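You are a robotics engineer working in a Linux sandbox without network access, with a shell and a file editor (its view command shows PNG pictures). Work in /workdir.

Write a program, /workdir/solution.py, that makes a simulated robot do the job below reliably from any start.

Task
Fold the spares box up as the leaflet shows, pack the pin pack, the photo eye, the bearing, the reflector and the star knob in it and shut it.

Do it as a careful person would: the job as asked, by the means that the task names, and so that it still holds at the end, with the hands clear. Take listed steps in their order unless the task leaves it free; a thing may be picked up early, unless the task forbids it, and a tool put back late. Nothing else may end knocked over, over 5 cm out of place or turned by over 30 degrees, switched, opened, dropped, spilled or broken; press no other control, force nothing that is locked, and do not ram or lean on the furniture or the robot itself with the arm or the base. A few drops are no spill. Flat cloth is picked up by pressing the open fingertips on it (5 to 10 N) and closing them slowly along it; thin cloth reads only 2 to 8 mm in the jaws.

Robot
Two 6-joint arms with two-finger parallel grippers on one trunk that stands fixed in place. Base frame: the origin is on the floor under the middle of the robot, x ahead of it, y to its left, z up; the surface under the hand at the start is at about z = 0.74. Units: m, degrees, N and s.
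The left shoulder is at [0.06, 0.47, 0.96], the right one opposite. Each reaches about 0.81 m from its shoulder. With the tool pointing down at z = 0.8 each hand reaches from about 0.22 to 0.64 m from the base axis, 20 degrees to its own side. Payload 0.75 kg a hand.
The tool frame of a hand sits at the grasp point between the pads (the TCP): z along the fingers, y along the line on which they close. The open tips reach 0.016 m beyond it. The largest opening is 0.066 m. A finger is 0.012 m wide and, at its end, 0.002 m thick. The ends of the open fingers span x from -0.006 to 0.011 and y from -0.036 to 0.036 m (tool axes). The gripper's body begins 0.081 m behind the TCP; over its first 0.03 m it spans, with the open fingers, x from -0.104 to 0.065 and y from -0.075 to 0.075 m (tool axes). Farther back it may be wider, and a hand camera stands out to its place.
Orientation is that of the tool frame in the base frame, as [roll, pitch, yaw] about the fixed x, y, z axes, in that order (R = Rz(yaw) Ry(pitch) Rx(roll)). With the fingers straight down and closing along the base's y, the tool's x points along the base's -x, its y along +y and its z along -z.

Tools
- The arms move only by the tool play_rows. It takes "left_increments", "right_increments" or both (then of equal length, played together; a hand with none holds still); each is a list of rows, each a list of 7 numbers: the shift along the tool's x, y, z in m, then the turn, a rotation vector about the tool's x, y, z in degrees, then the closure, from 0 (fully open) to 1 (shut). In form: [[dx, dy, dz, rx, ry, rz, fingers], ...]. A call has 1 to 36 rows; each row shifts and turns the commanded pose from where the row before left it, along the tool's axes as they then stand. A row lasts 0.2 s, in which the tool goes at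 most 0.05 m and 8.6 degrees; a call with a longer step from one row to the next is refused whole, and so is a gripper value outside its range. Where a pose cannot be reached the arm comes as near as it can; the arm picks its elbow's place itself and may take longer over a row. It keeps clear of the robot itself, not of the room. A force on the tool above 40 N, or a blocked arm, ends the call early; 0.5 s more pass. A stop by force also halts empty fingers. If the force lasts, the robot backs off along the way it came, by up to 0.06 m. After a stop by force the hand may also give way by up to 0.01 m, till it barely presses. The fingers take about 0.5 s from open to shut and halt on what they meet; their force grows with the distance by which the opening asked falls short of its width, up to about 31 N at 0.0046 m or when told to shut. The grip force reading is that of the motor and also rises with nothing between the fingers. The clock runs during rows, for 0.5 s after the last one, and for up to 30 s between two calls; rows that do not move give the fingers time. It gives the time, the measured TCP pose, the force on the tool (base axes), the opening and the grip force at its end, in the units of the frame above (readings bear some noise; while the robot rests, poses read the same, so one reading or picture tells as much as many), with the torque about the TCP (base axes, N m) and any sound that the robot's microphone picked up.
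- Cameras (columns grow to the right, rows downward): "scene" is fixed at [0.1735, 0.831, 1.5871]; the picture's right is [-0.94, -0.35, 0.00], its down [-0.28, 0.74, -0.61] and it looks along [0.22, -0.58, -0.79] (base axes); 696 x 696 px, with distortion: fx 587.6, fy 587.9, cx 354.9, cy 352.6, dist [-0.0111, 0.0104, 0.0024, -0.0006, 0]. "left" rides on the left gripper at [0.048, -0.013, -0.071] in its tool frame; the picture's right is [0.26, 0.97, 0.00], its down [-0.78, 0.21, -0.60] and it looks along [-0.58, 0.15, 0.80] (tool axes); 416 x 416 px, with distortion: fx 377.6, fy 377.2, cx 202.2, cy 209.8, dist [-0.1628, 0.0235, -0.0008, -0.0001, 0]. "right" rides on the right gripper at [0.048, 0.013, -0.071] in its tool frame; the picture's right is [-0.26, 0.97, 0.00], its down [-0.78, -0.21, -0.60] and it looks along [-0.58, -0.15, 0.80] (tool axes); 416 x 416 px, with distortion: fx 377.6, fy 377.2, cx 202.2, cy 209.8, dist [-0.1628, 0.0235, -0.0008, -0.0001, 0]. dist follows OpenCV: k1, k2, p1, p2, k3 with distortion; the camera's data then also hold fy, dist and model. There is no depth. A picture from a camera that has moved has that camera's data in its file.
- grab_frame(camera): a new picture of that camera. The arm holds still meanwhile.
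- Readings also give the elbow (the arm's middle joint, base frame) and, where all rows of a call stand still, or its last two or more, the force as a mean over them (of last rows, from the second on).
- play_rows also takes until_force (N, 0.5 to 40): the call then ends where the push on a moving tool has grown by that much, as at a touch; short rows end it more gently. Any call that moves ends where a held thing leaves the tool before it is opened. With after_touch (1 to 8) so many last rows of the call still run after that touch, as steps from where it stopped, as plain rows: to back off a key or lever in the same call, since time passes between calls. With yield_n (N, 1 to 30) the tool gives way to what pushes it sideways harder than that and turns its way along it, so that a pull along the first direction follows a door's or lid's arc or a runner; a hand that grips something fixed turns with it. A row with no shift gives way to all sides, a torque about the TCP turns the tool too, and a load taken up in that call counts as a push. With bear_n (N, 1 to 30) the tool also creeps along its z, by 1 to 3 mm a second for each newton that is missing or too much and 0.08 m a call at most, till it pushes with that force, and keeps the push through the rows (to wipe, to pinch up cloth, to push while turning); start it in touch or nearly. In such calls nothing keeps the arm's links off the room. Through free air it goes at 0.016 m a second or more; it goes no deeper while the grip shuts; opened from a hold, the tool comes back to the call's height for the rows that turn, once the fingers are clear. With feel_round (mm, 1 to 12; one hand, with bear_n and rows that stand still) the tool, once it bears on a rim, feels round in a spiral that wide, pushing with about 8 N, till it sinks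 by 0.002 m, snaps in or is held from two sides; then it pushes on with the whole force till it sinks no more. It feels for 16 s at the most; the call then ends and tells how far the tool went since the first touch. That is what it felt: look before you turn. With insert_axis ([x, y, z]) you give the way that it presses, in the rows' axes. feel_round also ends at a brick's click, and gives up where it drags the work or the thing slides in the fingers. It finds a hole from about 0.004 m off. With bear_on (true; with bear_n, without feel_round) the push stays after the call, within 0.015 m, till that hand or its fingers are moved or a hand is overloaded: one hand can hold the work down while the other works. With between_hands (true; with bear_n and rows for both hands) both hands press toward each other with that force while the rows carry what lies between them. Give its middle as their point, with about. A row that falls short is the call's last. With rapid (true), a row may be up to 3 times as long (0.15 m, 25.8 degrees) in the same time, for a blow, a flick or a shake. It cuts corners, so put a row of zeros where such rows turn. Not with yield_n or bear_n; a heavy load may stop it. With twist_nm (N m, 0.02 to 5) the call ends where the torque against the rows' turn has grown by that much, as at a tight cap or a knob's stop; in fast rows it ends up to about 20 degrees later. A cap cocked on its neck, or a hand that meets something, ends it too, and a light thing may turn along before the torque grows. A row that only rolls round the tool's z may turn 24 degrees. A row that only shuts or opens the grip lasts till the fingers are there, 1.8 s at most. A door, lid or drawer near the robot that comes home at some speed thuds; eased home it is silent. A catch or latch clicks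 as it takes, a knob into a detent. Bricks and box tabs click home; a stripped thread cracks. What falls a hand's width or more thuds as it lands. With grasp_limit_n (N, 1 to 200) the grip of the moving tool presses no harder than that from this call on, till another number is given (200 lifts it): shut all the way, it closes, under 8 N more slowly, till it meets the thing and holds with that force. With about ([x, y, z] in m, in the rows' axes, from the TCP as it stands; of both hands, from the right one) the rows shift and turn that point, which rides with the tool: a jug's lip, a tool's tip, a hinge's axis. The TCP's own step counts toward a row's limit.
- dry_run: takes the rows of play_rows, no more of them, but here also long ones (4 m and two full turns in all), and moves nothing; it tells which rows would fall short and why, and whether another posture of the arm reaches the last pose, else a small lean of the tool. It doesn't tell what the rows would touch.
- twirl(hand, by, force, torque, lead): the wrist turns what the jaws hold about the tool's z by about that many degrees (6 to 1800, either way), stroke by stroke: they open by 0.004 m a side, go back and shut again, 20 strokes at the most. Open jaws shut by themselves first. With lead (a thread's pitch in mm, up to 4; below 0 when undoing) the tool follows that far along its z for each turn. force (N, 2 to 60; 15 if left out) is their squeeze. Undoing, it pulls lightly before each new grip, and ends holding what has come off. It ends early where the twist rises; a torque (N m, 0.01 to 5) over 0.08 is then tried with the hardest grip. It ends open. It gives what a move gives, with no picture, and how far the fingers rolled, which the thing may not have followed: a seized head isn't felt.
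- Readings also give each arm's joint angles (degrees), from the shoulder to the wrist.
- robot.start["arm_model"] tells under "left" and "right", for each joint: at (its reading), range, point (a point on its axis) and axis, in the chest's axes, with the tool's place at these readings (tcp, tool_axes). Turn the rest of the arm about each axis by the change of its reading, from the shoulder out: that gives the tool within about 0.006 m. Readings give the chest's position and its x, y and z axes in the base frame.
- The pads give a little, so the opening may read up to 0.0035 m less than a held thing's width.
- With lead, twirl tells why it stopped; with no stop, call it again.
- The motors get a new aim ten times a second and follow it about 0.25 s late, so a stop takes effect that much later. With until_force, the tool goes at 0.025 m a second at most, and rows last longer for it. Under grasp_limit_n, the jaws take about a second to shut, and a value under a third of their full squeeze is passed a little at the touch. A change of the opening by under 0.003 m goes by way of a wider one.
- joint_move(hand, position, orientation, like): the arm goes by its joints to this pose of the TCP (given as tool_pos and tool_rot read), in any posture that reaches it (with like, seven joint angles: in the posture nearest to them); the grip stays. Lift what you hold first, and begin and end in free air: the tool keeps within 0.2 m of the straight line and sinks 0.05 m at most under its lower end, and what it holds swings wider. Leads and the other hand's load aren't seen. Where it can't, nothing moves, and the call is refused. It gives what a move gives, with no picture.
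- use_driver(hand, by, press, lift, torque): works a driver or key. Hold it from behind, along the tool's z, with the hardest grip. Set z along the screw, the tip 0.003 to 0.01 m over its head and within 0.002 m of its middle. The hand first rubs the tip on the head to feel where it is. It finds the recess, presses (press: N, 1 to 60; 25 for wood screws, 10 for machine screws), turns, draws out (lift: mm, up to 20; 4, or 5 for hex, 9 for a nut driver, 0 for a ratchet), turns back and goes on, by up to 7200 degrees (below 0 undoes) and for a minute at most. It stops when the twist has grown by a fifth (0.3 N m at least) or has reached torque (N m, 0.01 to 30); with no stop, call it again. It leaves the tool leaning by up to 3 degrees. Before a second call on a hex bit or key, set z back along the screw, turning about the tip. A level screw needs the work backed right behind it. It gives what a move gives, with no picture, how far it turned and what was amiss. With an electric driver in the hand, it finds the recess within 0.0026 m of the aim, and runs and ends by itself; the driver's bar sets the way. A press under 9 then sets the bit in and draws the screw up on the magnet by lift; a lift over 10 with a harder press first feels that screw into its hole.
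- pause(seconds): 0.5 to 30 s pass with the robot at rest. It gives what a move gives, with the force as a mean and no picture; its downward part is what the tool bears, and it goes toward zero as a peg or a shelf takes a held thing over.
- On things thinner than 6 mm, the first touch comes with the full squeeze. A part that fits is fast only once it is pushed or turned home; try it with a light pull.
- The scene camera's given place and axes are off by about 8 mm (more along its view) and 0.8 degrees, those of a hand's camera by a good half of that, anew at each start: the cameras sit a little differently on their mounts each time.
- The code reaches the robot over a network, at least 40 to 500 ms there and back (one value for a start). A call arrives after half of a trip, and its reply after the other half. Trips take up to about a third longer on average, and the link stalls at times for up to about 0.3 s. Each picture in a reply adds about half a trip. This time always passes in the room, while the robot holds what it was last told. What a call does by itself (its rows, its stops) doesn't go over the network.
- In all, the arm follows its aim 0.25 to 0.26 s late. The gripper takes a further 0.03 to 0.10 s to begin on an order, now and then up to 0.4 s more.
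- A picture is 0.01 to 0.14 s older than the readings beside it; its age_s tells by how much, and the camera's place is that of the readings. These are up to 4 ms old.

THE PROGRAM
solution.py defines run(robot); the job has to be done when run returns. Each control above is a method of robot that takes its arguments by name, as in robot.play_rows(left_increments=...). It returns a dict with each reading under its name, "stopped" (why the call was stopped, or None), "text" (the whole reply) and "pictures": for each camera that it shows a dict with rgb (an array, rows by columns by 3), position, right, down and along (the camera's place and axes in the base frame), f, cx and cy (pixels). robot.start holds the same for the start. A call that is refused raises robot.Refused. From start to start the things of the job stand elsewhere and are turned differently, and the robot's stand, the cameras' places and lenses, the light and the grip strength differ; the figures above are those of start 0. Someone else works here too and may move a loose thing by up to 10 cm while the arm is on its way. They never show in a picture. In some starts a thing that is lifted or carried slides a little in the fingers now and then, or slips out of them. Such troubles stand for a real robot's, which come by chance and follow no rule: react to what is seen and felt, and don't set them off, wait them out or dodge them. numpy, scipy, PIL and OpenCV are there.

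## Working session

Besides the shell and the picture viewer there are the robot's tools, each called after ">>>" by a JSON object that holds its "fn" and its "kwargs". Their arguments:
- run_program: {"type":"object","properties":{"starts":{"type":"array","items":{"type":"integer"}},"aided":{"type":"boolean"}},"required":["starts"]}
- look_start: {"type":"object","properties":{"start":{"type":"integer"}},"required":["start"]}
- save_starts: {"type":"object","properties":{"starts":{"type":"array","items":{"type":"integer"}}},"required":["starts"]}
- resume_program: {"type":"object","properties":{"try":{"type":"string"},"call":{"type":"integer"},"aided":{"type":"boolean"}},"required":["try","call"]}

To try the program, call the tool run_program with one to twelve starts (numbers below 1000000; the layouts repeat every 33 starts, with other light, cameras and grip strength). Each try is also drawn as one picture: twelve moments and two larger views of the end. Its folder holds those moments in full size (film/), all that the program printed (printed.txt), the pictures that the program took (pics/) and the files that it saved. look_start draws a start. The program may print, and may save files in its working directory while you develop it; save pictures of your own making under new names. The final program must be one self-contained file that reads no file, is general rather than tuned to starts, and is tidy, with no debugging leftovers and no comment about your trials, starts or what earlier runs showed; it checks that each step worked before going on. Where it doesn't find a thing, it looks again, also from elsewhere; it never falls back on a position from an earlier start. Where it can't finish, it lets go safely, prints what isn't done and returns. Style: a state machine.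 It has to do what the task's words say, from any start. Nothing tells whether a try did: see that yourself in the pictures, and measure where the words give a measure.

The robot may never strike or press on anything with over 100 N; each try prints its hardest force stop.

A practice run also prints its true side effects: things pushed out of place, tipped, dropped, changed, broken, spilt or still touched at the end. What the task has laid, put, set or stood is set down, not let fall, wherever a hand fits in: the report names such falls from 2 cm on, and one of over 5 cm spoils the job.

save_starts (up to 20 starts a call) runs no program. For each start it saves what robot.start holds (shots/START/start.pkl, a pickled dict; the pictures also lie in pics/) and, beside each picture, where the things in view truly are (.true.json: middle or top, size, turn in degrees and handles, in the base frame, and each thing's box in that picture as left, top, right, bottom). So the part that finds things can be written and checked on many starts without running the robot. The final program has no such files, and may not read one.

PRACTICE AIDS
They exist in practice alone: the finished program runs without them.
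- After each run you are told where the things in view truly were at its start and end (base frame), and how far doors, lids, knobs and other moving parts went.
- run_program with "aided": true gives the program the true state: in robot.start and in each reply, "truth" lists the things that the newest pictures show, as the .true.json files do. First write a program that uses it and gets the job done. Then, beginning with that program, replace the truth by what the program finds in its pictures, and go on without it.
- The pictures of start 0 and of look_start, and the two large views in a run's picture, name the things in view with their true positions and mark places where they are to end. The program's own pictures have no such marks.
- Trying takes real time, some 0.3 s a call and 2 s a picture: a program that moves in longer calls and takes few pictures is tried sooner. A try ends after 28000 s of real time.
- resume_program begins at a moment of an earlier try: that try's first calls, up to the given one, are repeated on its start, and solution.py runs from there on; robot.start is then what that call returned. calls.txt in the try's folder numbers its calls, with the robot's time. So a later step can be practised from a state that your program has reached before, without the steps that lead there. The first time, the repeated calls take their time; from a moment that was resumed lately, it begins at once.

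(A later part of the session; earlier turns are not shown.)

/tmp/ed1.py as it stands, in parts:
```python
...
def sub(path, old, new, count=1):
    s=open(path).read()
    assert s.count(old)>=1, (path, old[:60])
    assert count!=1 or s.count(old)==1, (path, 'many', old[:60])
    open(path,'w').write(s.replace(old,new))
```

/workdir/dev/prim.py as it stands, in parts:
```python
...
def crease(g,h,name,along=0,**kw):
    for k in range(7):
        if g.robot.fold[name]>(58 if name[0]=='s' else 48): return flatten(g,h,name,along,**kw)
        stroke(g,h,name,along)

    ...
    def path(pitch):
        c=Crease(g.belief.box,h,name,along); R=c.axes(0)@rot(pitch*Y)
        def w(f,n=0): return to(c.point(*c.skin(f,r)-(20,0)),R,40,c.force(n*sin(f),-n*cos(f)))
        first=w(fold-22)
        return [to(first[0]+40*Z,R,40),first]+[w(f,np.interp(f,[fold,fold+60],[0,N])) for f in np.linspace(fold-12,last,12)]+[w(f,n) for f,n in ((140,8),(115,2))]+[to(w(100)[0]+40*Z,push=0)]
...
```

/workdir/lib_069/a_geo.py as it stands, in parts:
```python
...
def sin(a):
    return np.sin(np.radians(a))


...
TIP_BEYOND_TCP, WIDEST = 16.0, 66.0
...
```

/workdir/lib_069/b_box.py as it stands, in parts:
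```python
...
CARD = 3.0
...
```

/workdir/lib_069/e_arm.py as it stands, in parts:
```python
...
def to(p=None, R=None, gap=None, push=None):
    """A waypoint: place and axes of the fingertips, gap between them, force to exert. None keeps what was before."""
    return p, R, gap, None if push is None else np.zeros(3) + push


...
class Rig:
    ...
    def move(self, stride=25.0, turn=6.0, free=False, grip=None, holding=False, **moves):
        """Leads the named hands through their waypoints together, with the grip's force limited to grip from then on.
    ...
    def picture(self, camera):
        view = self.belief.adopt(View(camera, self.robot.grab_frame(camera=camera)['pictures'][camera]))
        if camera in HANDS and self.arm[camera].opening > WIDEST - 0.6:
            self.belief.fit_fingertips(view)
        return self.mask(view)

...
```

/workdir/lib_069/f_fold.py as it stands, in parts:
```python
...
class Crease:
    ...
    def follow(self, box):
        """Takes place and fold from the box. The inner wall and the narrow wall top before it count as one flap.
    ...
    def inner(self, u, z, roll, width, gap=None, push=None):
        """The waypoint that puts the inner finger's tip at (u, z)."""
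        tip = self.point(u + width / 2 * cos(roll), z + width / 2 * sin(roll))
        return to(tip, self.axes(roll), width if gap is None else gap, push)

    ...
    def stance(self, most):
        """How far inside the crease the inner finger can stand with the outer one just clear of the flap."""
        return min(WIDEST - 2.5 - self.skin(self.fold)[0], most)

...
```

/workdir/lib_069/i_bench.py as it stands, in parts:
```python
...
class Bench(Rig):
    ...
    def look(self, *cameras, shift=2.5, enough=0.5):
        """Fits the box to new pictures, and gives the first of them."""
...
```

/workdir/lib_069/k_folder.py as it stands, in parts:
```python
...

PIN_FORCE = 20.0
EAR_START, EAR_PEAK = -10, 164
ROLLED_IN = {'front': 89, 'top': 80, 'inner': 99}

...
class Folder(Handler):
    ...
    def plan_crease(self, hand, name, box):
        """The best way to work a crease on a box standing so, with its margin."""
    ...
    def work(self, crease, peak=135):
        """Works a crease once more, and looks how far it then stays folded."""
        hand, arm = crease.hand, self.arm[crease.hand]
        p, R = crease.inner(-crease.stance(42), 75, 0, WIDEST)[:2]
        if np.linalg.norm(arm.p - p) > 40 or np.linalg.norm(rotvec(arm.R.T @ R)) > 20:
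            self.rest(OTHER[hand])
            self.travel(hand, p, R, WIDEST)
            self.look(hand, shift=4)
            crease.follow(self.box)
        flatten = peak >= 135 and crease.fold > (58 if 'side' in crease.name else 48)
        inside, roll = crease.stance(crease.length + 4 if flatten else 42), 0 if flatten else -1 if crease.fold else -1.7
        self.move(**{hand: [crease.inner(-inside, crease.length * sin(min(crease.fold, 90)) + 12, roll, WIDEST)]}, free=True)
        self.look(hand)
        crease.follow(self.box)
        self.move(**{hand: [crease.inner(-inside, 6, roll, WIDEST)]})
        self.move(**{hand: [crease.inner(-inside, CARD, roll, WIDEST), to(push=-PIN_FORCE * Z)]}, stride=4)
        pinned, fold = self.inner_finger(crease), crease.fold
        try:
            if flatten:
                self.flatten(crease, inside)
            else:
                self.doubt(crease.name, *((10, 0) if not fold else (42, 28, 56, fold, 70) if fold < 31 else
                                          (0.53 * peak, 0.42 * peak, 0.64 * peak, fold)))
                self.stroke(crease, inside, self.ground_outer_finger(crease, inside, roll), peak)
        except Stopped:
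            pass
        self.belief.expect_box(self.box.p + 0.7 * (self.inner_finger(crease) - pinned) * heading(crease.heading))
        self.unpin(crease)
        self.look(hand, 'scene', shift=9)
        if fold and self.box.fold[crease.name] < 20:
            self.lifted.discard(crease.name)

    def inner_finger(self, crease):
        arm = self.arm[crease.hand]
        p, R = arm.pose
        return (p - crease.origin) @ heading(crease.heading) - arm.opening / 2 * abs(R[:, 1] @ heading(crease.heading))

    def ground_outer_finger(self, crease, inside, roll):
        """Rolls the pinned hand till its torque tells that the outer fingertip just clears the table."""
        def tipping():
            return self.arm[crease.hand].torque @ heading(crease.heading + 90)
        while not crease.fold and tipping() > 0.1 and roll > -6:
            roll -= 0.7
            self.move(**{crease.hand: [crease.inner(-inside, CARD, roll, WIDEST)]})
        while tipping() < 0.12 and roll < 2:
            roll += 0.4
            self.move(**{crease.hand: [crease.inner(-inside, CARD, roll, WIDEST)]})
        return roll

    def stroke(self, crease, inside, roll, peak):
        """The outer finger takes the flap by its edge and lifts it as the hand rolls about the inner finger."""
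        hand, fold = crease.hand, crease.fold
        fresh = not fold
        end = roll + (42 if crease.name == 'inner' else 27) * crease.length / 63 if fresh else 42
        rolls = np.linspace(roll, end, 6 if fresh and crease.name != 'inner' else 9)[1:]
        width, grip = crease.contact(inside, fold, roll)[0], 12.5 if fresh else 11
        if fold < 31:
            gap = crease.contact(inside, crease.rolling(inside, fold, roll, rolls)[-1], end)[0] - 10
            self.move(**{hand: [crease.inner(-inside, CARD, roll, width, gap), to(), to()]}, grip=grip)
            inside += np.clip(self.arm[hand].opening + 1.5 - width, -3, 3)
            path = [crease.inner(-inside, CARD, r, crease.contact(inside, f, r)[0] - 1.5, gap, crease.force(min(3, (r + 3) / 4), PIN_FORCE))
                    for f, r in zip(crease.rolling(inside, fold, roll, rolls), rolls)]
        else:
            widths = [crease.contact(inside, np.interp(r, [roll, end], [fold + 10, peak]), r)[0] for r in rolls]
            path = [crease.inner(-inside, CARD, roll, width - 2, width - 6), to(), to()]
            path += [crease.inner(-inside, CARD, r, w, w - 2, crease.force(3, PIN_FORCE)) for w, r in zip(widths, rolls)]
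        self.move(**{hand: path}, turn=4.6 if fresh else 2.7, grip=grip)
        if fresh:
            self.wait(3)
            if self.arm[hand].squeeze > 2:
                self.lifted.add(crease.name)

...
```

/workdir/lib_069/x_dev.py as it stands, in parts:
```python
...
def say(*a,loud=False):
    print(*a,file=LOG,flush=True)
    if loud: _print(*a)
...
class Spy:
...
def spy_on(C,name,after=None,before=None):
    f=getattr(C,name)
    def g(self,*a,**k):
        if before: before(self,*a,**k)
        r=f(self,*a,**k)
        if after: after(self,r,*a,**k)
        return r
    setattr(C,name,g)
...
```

>>> {"fn": "resume_program", "kwargs": {"try": "069_start85", "call": 36, "aided": true}}

```text
start 85: the program ran to its end; ended at 172 s after 94 calls; force stops 0; side effects: none; picture: runs/076_start85/film.png
truly, at the start (base frame, m): spares box middle [0.475, 0.309, 0.741], turned 49.0 degrees; pin pack middle [0.308, -0.049, 0.751], turned 70.0 degrees; spares box inside top [0.474, 0.31, 0.743], turned 49.0 degrees; photo eye middle [0.418, -0.16, 0.75], turned 166.0 degrees; bearing middle [0.4, 0.001, 0.748], turned 81.0 degrees; reflector middle [0.498, -0.082, 0.748], turned 93.0 degrees; star knob middle [0.578, -0.026, 0.752], turned 65.0 degrees; spares box left side middle [0.404, 0.226, 0.741], turned to 0.0 degrees (shut 90.0, open 0.0); spares box left back ear middle [0.328, 0.292, 0.741], turned to 0.0 degrees (shut 90.0, open 0.0); spares box left front ear middle [0.484, 0.159, 0.741], turned to -0.0 degrees (shut 90.0, open 0.0); spares box left lid wing middle [0.258, 0.364, 0.741], turned to 0.0 degrees (shut 90.0, open 0.0); spares box back wall middle [0.398, 0.375, 0.741], turned to -0.0 degrees (shut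 90.0, open 0.0); spares box front wall middle [0.553, 0.243, 0.741], turned to -0.0 degrees (shut 90.0, open 0.0); spares box wall top middle [0.572, 0.226, 0.741], turned to -0.0 degrees (shut 90.0, open 0.0); spares box lid middle [0.324, 0.438, 0.741], turned to -0.0 degrees (shut 90.0, open 0.0); spares box inner wall middle [0.592, 0.21, 0.741], turned to 0.0 degrees (shut 90.0, open 0.0)
truly, at the end (base frame, m): spares box middle [0.471, 0.306, 0.742], turned 49.0 degrees; pin pack middle [0.308, -0.049, 0.751], turned 70.0 degrees; spares box inside top [0.47, 0.307, 0.743], turned 49.0 degrees; photo eye middle [0.418, -0.16, 0.75], turned 166.0 degrees; bearing middle [0.4, 0.001, 0.748], turned 81.0 degrees; reflector middle [0.498, -0.082, 0.748], turned 93.0 degrees; star knob middle [0.578, -0.026, 0.752], turned 65.0 degrees; spares box right lid wing middle [0.383, 0.512, 0.742], turned to 0.3 degrees (shut 90.0, open 0.0); spares box lid middle [0.321, 0.435, 0.742], turned to 0.0 degrees (shut 90.0, open 0.0); spares box right back ear middle [0.465, 0.454, 0.742], turned to 0.1 degrees (shut 90.0, open 0.0); spares box lid flap middle [0.251, 0.495, 0.742], turned to 0.3 degrees (shut 90.0, open 0.0); spares box back wall middle [0.394, 0.372, 0.742], turned to -0.1 degrees (shut 90.0, open 0.0); spares box left lid wing middle [0.254, 0.361, 0.742], turned to 0.2 degrees (shut 90.0, open 0.0); spares box right side middle [0.542, 0.389, 0.742], turned to 0.8 degrees (shut 90.0, open 0.0); spares box left back ear middle [0.324, 0.289, 0.745], turned to 0.3 degrees (shut 90.0, open 0.0); spares box left side middle [0.4, 0.223, 0.745], turned to 8.2 degrees (shut 90.0, open 0.0)
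truly, parts that move: spares box left side turns from 90 (shut) to 0 (open) degrees: 0 at the start, 0 to 25.6 on the way, 8.2 at the end; spares box left back ear turns from 90 (shut) to 0 (open) degrees: 0 at the start, 0 to 0.3 on the way, 0.3 at the end; spares box left front ear turns from 90 (shut) to 0 (open) degrees: -0 at the start, -0 to -0 on the way, 0 at the end; spares box left lid wing turns from 90 (shut) to 0 (open) degrees: 0 at the start, 0 to 0.2 on the way, 0.2 at the end; spares box back wall turns from 90 (shut) to 0 (open) degrees: -0 at the start, -0.1 to 0.2 on the way, -0.1 at the end; spares box front wall turns from 90 (shut) to 0 (open) degrees: -0 at the start, -0 to 0.3 on the way, 0.2 at the end; spares box wall top turns from 90 (shut) to 0 (open) degrees: -0 at the start, -0 to -0 on the way, -0 at the end; spares box lid turns from 90 (shut) to 0 (open) degrees: -0 at the start, -0 to 0.1 on the way, 0 at the end
side- {'grip': 20} f1.3 r-2.2 d3.7 u-15.1 q13 | f3.7 r-0.5 d3.7 u-15.0 q12 | f6.0 r1.3 d3.6 u-14.8 q12 | f8.6 r3.2 d3.9 u-14.5 q12 | f11.1 r5.2 d3.6 u-14.8 q11 | f13.4 r7.0 d3.4 u-14.6 q11 | f16.0 r8.9 d3.5 u-14.5 q11 | f18.4 r10.8 d3.5 u-14.4 q10 | f20.7 r12.6 d3.2 u-14.5 q9 | f23.1 r14.5 d3.2 u-14.6 q9 | f25.6 r16.4 d3.0 u-14.4 q9
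side+ {'grip': 20} f0.9 r-2.2 d3.3 u-14.0 q13 | f2.8 r-0.8 d3.4 u-13.8 q13 | f5.2 r1.0 d3.4 u-14.0 q12 | f8.0 r3.2 d3.4 u-13.8 q12 | f10.5 r5.1 d3.1 u-14.0 q12 | f12.8 r6.9 d3.1 u-14.0 q11 | f15.2 r8.8 d3.1 u-13.8 q10 | f0.7 r10.6 d-9.1 u-13.7 q0
wing+ {'grip': 20} f0.7 r-2.4 d2.6 u-23.8 q14 | f2.7 r-1.2 d2.8 u-23.6 q14 | f5.6 r0.5 d2.7 u-23.8 q14 | f8.0 r2.2 d2.4 u-23.7 q12 | f10.4 r3.4 d2.7 u-23.5 q12 | f12.1 r4.9 d2.4 u-23.7 q12 | f0.2 r6.2 d-5.9 u-23.1 q0
END #130 t=171 real 128s cpu 3s fold_sides {'survey': 1, 'calibrate': 2, 'make_room': 1, 'fold_sides': 2}
```

>>> {"fn": "resume_program", "kwargs": {"try": "069_start85", "call": 36, "aided": true}}

```text
start 85: the program ran to its end; ended at 161 s after 80 calls; force stops 0; side effects: none; picture: runs/077_start85/film.png
truly, at the start (base frame, m): spares box middle [0.475, 0.309, 0.741], turned 49.0 degrees; pin pack middle [0.308, -0.049, 0.751], turned 70.0 degrees; spares box inside top [0.474, 0.31, 0.743], turned 49.0 degrees; photo eye middle [0.418, -0.16, 0.75], turned 166.0 degrees; bearing middle [0.4, 0.001, 0.748], turned 81.0 degrees; reflector middle [0.498, -0.082, 0.748], turned 93.0 degrees; star knob middle [0.578, -0.026, 0.752], turned 65.0 degrees; spares box left side middle [0.404, 0.226, 0.741], turned to 0.0 degrees (shut 90.0, open 0.0); spares box left back ear middle [0.328, 0.292, 0.741], turned to 0.0 degrees (shut 90.0, open 0.0); spares box left front ear middle [0.484, 0.159, 0.741], turned to -0.0 degrees (shut 90.0, open 0.0); spares box left lid wing middle [0.258, 0.364, 0.741], turned to 0.0 degrees (shut 90.0, open 0.0); spares box back wall middle [0.398, 0.375, 0.741], turned to -0.0 degrees (shut 90.0, open 0.0); spares box front wall middle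 [0.553, 0.243, 0.741], turned to -0.0 degrees (shut 90.0, open 0.0); spares box wall top middle [0.572, 0.226, 0.741], turned to -0.0 degrees (shut 90.0, open 0.0); spares box lid middle [0.324, 0.438, 0.741], turned to -0.0 degrees (shut 90.0, open 0.0); spares box inner wall middle [0.592, 0.21, 0.741], turned to 0.0 degrees (shut 90.0, open 0.0)
truly, at the end (base frame, m): spares box middle [0.471, 0.307, 0.742], turned 49.0 degrees; pin pack middle [0.308, -0.049, 0.751], turned 70.0 degrees; spares box inside top [0.47, 0.308, 0.743], turned 49.0 degrees; photo eye middle [0.418, -0.16, 0.75], turned 166.0 degrees; bearing middle [0.4, 0.001, 0.748], turned 81.0 degrees; reflector middle [0.498, -0.082, 0.748], turned 93.0 degrees; star knob middle [0.578, -0.026, 0.752], turned 65.0 degrees; spares box right lid wing middle [0.385, 0.513, 0.742], turned to 0.6 degrees (shut 90.0, open 0.0); spares box lid middle [0.322, 0.437, 0.741], turned to 0.0 degrees (shut 90.0, open 0.0); spares box right back ear middle [0.466, 0.455, 0.742], turned to 0.1 degrees (shut 90.0, open 0.0); spares box lid flap middle [0.252, 0.497, 0.742], turned to 0.2 degrees (shut 90.0, open 0.0); spares box back wall middle [0.395, 0.373, 0.742], turned to -0.1 degrees (shut 90.0, open 0.0); spares box left lid wing middle [0.255, 0.364, 0.742], turned to 0.0 degrees (shut 90.0, open 0.0); spares box right side middle [0.543, 0.389, 0.742], turned to 0.2 degrees (shut 90.0, open 0.0); spares box left back ear middle [0.324, 0.291, 0.742], turned to 0.1 degrees (shut 90.0, open 0.0); spares box left side middle [0.4, 0.224, 0.742], turned to 0.2 degrees (shut 90.0, open 0.0)
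truly, parts that move: spares box left side turns from 90 (shut) to 0 (open) degrees: 0 at the start, 0 to 12.4 on the way, 0.2 at the end; spares box left back ear turns from 90 (shut) to 0 (open) degrees: 0 at the start, 0 to 0.1 on the way, 0.1 at the end; spares box left front ear turns from 90 (shut) to 0 (open) degrees: -0 at the start, -0 to -0 on the way, 0 at the end; spares box left lid wing turns from 90 (shut) to 0 (open) degrees: 0 at the start, 0 to 0 on the way, 0 at the end; spares box back wall turns from 90 (shut) to 0 (open) degrees: -0 at the start, -0.1 to 0.1 on the way, -0.1 at the end; spares box front wall turns from 90 (shut) to 0 (open) degrees: -0 at the start, -0 to 0.1 on the way, 0.1 at the end; spares box wall top turns from 90 (shut) to 0 (open) degrees: -0 at the start, -0 to -0 on the way, 0 at the end; spares box lid turns from 90 (shut) to 0 (open) degrees: -0 at the start, -0 to 0.1 on the way, 0 at the end
side- {'grip': 8} f0.0 r-2.3 d2.7 u-17.4 q8 | f2.4 r-0.6 d2.9 u-17.5 q8 | f5.3 r1.4 d2.9 u-17.2 q8 | f7.7 r3.3 d2.7 u-17.2 q7 | f10.2 r5.0 d2.7 u-17.1 q7 | f12.4 r6.8 d2.7 u-17.1 q6 | f0.1 r8.8 d-8.1 u-16.5 q0
side+ {'grip': 8} f0.1 r-2.5 d2.7 u-17.2 q8 | f2.5 r-0.8 d3.0 u-17.3 q7 | f4.8 r0.9 d2.6 u-17.1 q8 | f7.8 r3.1 d2.6 u-17.1 q7 | f10.2 r4.8 d2.6 u-17.0 q7 | f12.7 r6.7 d2.8 u-16.8 q7 | f0.1 r8.6 d-8.5 u-17.0 q0
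wing+ {'grip': 8} f0.9 r-2.2 d2.7 u-25.8 q7 | f3.6 r-0.7 d2.8 u-25.9 q8 | f5.6 r0.5 d2.8 u-25.9 q8 | f8.7 r2.2 d3.0 u-25.9 q7 | f11.0 r3.6 d2.8 u-25.7 q7 | f0.5 r4.9 d-4.6 u-25.6 q0
END #116 t=160 real 125s cpu 3s fold_sides {'survey': 1, 'calibrate': 2, 'make_room': 1, 'fold_sides': 2}
```

```bash
cd /workdir; python - <<'E'
exec(open('/tmp/ed1.py').read())
p='lib/k_folder.py'
sub(p,"""        inside, roll = crease.stance(crease.length + 4 if flatten else 42), 0 if flatten else -1 if crease.fold else -1.7
        self.move(**{hand: [crease.inner(-inside, crease.length * sin(min(crease.fold, 90)) + 12, roll, WIDEST)]}, free=True)
        self.look(hand)
        crease.follow(self.box)
        self.move(**{hand: [crease.inner(-inside, 6, roll, WIDEST)]})
        self.move(**{hand: [crease.inner(-inside, CARD, roll, WIDEST), to(push=-PIN_FORCE * Z)]}, stride=4)
""","""        inside = crease.stance(crease.length + 4 if flatten else 42 if crease.fold else FRESH_STANCE)
        span = WIDEST if crease.fold else inside + crease.length + 3.5
        roll = 0 if flatten else -1 if crease.fold else -112 / span
        self.move(**{hand: [crease.inner(-inside, crease.length * sin(min(crease.fold, 90)) + 12, roll, span)]}, free=True)
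        self.look(hand)
        crease.follow(self.box)
        self.move(**{hand: [crease.inner(-inside, 6, roll, span)]})
        self.move(**{hand: [crease.inner(-inside, CARD, roll, span), to(push=-PIN_FORCE * Z)]}, stride=4)
""")
sub(p,"self.ground_outer_finger(crease, inside, roll), peak)","self.ground_outer_finger(crease, inside, roll, span), peak)")
sub(p,"def ground_outer_finger(self, crease, inside, roll):","def ground_outer_finger(self, crease, inside, roll, span):")
sub(p,"self.move(**{crease.hand: [crease.inner(-inside, CARD, roll, WIDEST)]})","self.move(**{crease.hand: [crease.inner(-inside, CARD, roll, span)]})",2)
sub(p,"* crease.length / 63 if fresh else 42","* crease.length / (crease.length + inside) if fresh else 42")
sub(p,"PIN_FORCE = 20.0\n","PIN_FORCE = 20.0\nFRESH_STANCE = 9.0\n")
E
cat > dev/e93.py <<'E'

def after_stroke(g,r,crease,inside,roll,peak):
    arm=g.arm[crease.hand]; g.picture(crease.hand)
    say(crease.name,V,f"u {g.inner_finger(crease):.1f} open {arm.opening:.1f} sq {arm.squeeze:.1f} true {g.robot.fold[crease.name]:.1f}",loud=True)
spy_on(Folder,'stroke',after=after_stroke)
VS=eval(open('/workdir/tmp/vs.txt').read())
V={}
def main(g):
    import os
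    global FRESH_STANCE
    k=0
    while os.path.exists(f'/tmp/var_{k}'): k+=1
    open(f'/tmp/var_{k}','w')
    for name,v in VS[k]:
        V.clear(); V.update(v); FRESH_STANCE=v['inside']
        for t in range(2):
            m,c=g.plan_crease('left',name,g.box)
            if m>0 and name not in g.lifted: g.work(c)
E
echo "[[(n,dict(inside=i)) for n in ('side-','side+','wing+','flap')] for i in (9,6)]" > tmp/vs.txt; rm -f /tmp/var_*
./mk -r 069_start85/ck_36 -e dev/e93.py
```

```text
(no output)
```

>>> {"fn": "resume_program", "kwargs": {"try": "069_start85", "call": 36, "aided": true}}

```text
start 85: the program ran to its end; ended at 229 s after 106 calls; force stops 0; side effects: none; picture: runs/078_start85/film.png
truly, at the start (base frame, m): spares box middle [0.475, 0.309, 0.741], turned 49.0 degrees; pin pack middle [0.308, -0.049, 0.751], turned 70.0 degrees; spares box inside top [0.474, 0.31, 0.743], turned 49.0 degrees; photo eye middle [0.418, -0.16, 0.75], turned 166.0 degrees; bearing middle [0.4, 0.001, 0.748], turned 81.0 degrees; reflector middle [0.498, -0.082, 0.748], turned 93.0 degrees; star knob middle [0.578, -0.026, 0.752], turned 65.0 degrees; spares box left side middle [0.404, 0.226, 0.741], turned to 0.0 degrees (shut 90.0, open 0.0); spares box left back ear middle [0.328, 0.292, 0.741], turned to 0.0 degrees (shut 90.0, open 0.0); spares box left front ear middle [0.484, 0.159, 0.741], turned to -0.0 degrees (shut 90.0, open 0.0); spares box left lid wing middle [0.258, 0.364, 0.741], turned to 0.0 degrees (shut 90.0, open 0.0); spares box back wall middle [0.398, 0.375, 0.741], turned to -0.0 degrees (shut 90.0, open 0.0); spares box front wall middle [0.553, 0.243, 0.741], turned to -0.0 degrees (shut 90.0,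 open 0.0); spares box wall top middle [0.572, 0.226, 0.741], turned to -0.0 degrees (shut 90.0, open 0.0); spares box lid middle [0.324, 0.438, 0.741], turned to -0.0 degrees (shut 90.0, open 0.0); spares box inner wall middle [0.592, 0.21, 0.741], turned to 0.0 degrees (shut 90.0, open 0.0)
truly, at the end (base frame, m): spares box middle [0.467, 0.303, 0.742], turned 49.0 degrees; pin pack middle [0.308, -0.049, 0.751], turned 70.0 degrees; spares box inside top [0.466, 0.304, 0.743], turned 49.0 degrees; photo eye middle [0.418, -0.16, 0.75], turned 166.0 degrees; bearing middle [0.4, 0.001, 0.748], turned 81.0 degrees; reflector middle [0.498, -0.082, 0.748], turned 93.0 degrees; star knob middle [0.578, -0.026, 0.752], turned 65.0 degrees; spares box right lid wing middle [0.381, 0.51, 0.742], turned to 0.8 degrees (shut 90.0, open 0.0); spares box right back ear middle [0.463, 0.452, 0.742], turned to 0.2 degrees (shut 90.0, open 0.0); spares box lid middle [0.318, 0.434, 0.741], turned to 0.1 degrees (shut 90.0, open 0.0); spares box lid flap middle [0.249, 0.494, 0.742], turned to 0.2 degrees (shut 90.0, open 0.0); spares box back wall middle [0.391, 0.37, 0.742], turned to -0.1 degrees (shut 90.0, open 0.0); spares box right side middle [0.539, 0.385, 0.742], turned to 0.4 degrees (shut 90.0, open 0.0); spares box left lid wing middle [0.251, 0.361, 0.742], turned to 0.0 degrees (shut 90.0, open 0.0); spares box left back ear middle [0.32, 0.288, 0.742], turned to 0.2 degrees (shut 90.0, open 0.0); spares box left side middle [0.396, 0.221, 0.742], turned to 0.2 degrees (shut 90.0, open 0.0)
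truly, parts that move: spares box left side turns from 90 (shut) to 0 (open) degrees: 0 at the start, 0 to 0.2 on the way, 0.2 at the end; spares box left back ear turns from 90 (shut) to 0 (open) degrees: 0 at the start, 0 to 0.2 on the way, 0.2 at the end; spares box left front ear turns from 90 (shut) to 0 (open) degrees: -0 at the start, -0 to -0 on the way, 0 at the end; spares box left lid wing turns from 90 (shut) to 0 (open) degrees: 0 at the start, 0 to 0 on the way, 0 at the end; spares box back wall turns from 90 (shut) to 0 (open) degrees: -0 at the start, -0.2 to 0.1 on the way, -0.1 at the end; spares box front wall turns from 90 (shut) to 0 (open) degrees: -0 at the start, -0 to 0.2 on the way, 0 at the end; spares box wall top turns from 90 (shut) to 0 (open) degrees: -0 at the start, -0 to -0 on the way, -0 at the end; spares box lid turns from 90 (shut) to 0 (open) degrees: -0 at the start, -0 to 0.2 on the way, 0.1 at the end
side- {'inside': 9} u -7.9 open 40.8 sq 0.0 true 0.1
side- {'inside': 9} u -9.2 open 40.4 sq 0.0 true 0.1
side+ {'inside': 9} u -7.7 open 40.8 sq 0.1 true 0.1
side+ {'inside': 9} u -6.6 open 40.4 sq 0.0 true 0.3
wing+ {'inside': 9} u -7.7 open 32.4 sq 0.0 true 0.5
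wing+ {'inside': 9} u -9.3 open 32.8 sq 0.0 true 0.8
END #142 t=228 real 219s cpu 5s fold_sides {'survey': 1, 'calibrate': 2, 'make_room': 1, 'fold_sides': 2}
```

```bash
cd /workdir; ls; wc -l lib/*.py; diff -r lib lib_069 | head -80; cat /tmp/ed1.py
```

```text
__pycache__
dev
lib
lib_062
lib_063
lib_065
lib_066
lib_067
lib_068
lib_069
lib_old
mk
pics
runs
shots
solution.py
start0
tmp
   158 lib/a_geo.py
    84 lib/b_box.py
   202 lib/c_see.py
   209 lib/d_est.py
   230 lib/e_arm.py
    62 lib/f_fold.py
   100 lib/g_find.py
   126 lib/h_parts.py
   248 lib/i_bench.py
   271 lib/j_handle.py
   351 lib/k_folder.py
   310 lib/l_job.py
   119 lib/x_dev.py
  2470 total
diff -r lib/k_folder.py lib_069/k_folder.py
6d5
< FRESH_STANCE = 9.0
52,55c51,52
<         inside = crease.stance(crease.length + 4 if flatten else 42 if crease.fold else FRESH_STANCE)
<         span = WIDEST if crease.fold else inside + crease.length + 3.5
<         roll = 0 if flatten else -1 if crease.fold else -112 / span
<         self.move(**{hand: [crease.inner(-inside, crease.length * sin(min(crease.fold, 90)) + 12, roll, span)]}, free=True)
---
>         inside, roll = crease.stance(crease.length + 4 if flatten else 42), 0 if flatten else -1 if crease.fold else -1.7
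>         self.move(**{hand: [crease.inner(-inside, crease.length * sin(min(crease.fold, 90)) + 12, roll, WIDEST)]}, free=True)
58,59c55,56
<         self.move(**{hand: [crease.inner(-inside, 6, roll, span)]})
<         self.move(**{hand: [crease.inner(-inside, CARD, roll, span), to(push=-PIN_FORCE * Z)]}, stride=4)
---
>         self.move(**{hand: [crease.inner(-inside, 6, roll, WIDEST)]})
>         self.move(**{hand: [crease.inner(-inside, CARD, roll, WIDEST), to(push=-PIN_FORCE * Z)]}, stride=4)
67c64
<                 self.stroke(crease, inside, self.ground_outer_finger(crease, inside, roll, span), peak)
---
>                 self.stroke(crease, inside, self.ground_outer_finger(crease, inside, roll), peak)
81c78
<     def ground_outer_finger(self, crease, inside, roll, span):
---
>     def ground_outer_finger(self, crease, inside, roll):
87c84
<             self.move(**{crease.hand: [crease.inner(-inside, CARD, roll, span)]})
---
>             self.move(**{crease.hand: [crease.inner(-inside, CARD, roll, WIDEST)]})
90c87
<             self.move(**{crease.hand: [crease.inner(-inside, CARD, roll, span)]})
---
>             self.move(**{crease.hand: [crease.inner(-inside, CARD, roll, WIDEST)]})
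97c94
<         end = roll + (42 if crease.name == 'inner' else 27) * crease.length / (crease.length + inside) if fresh else 42
---
>         end = roll + (42 if crease.name == 'inner' else 27) * crease.length / 63 if fresh else 42
import re
def sub(path, old, new, count=1):
    s=open(path).read()
    assert s.count(old)>=1, (path, old[:60])
    assert count!=1 or s.count(old)==1, (path, 'many', old[:60])
    open(path,'w').write(s.replace(old,new))
```

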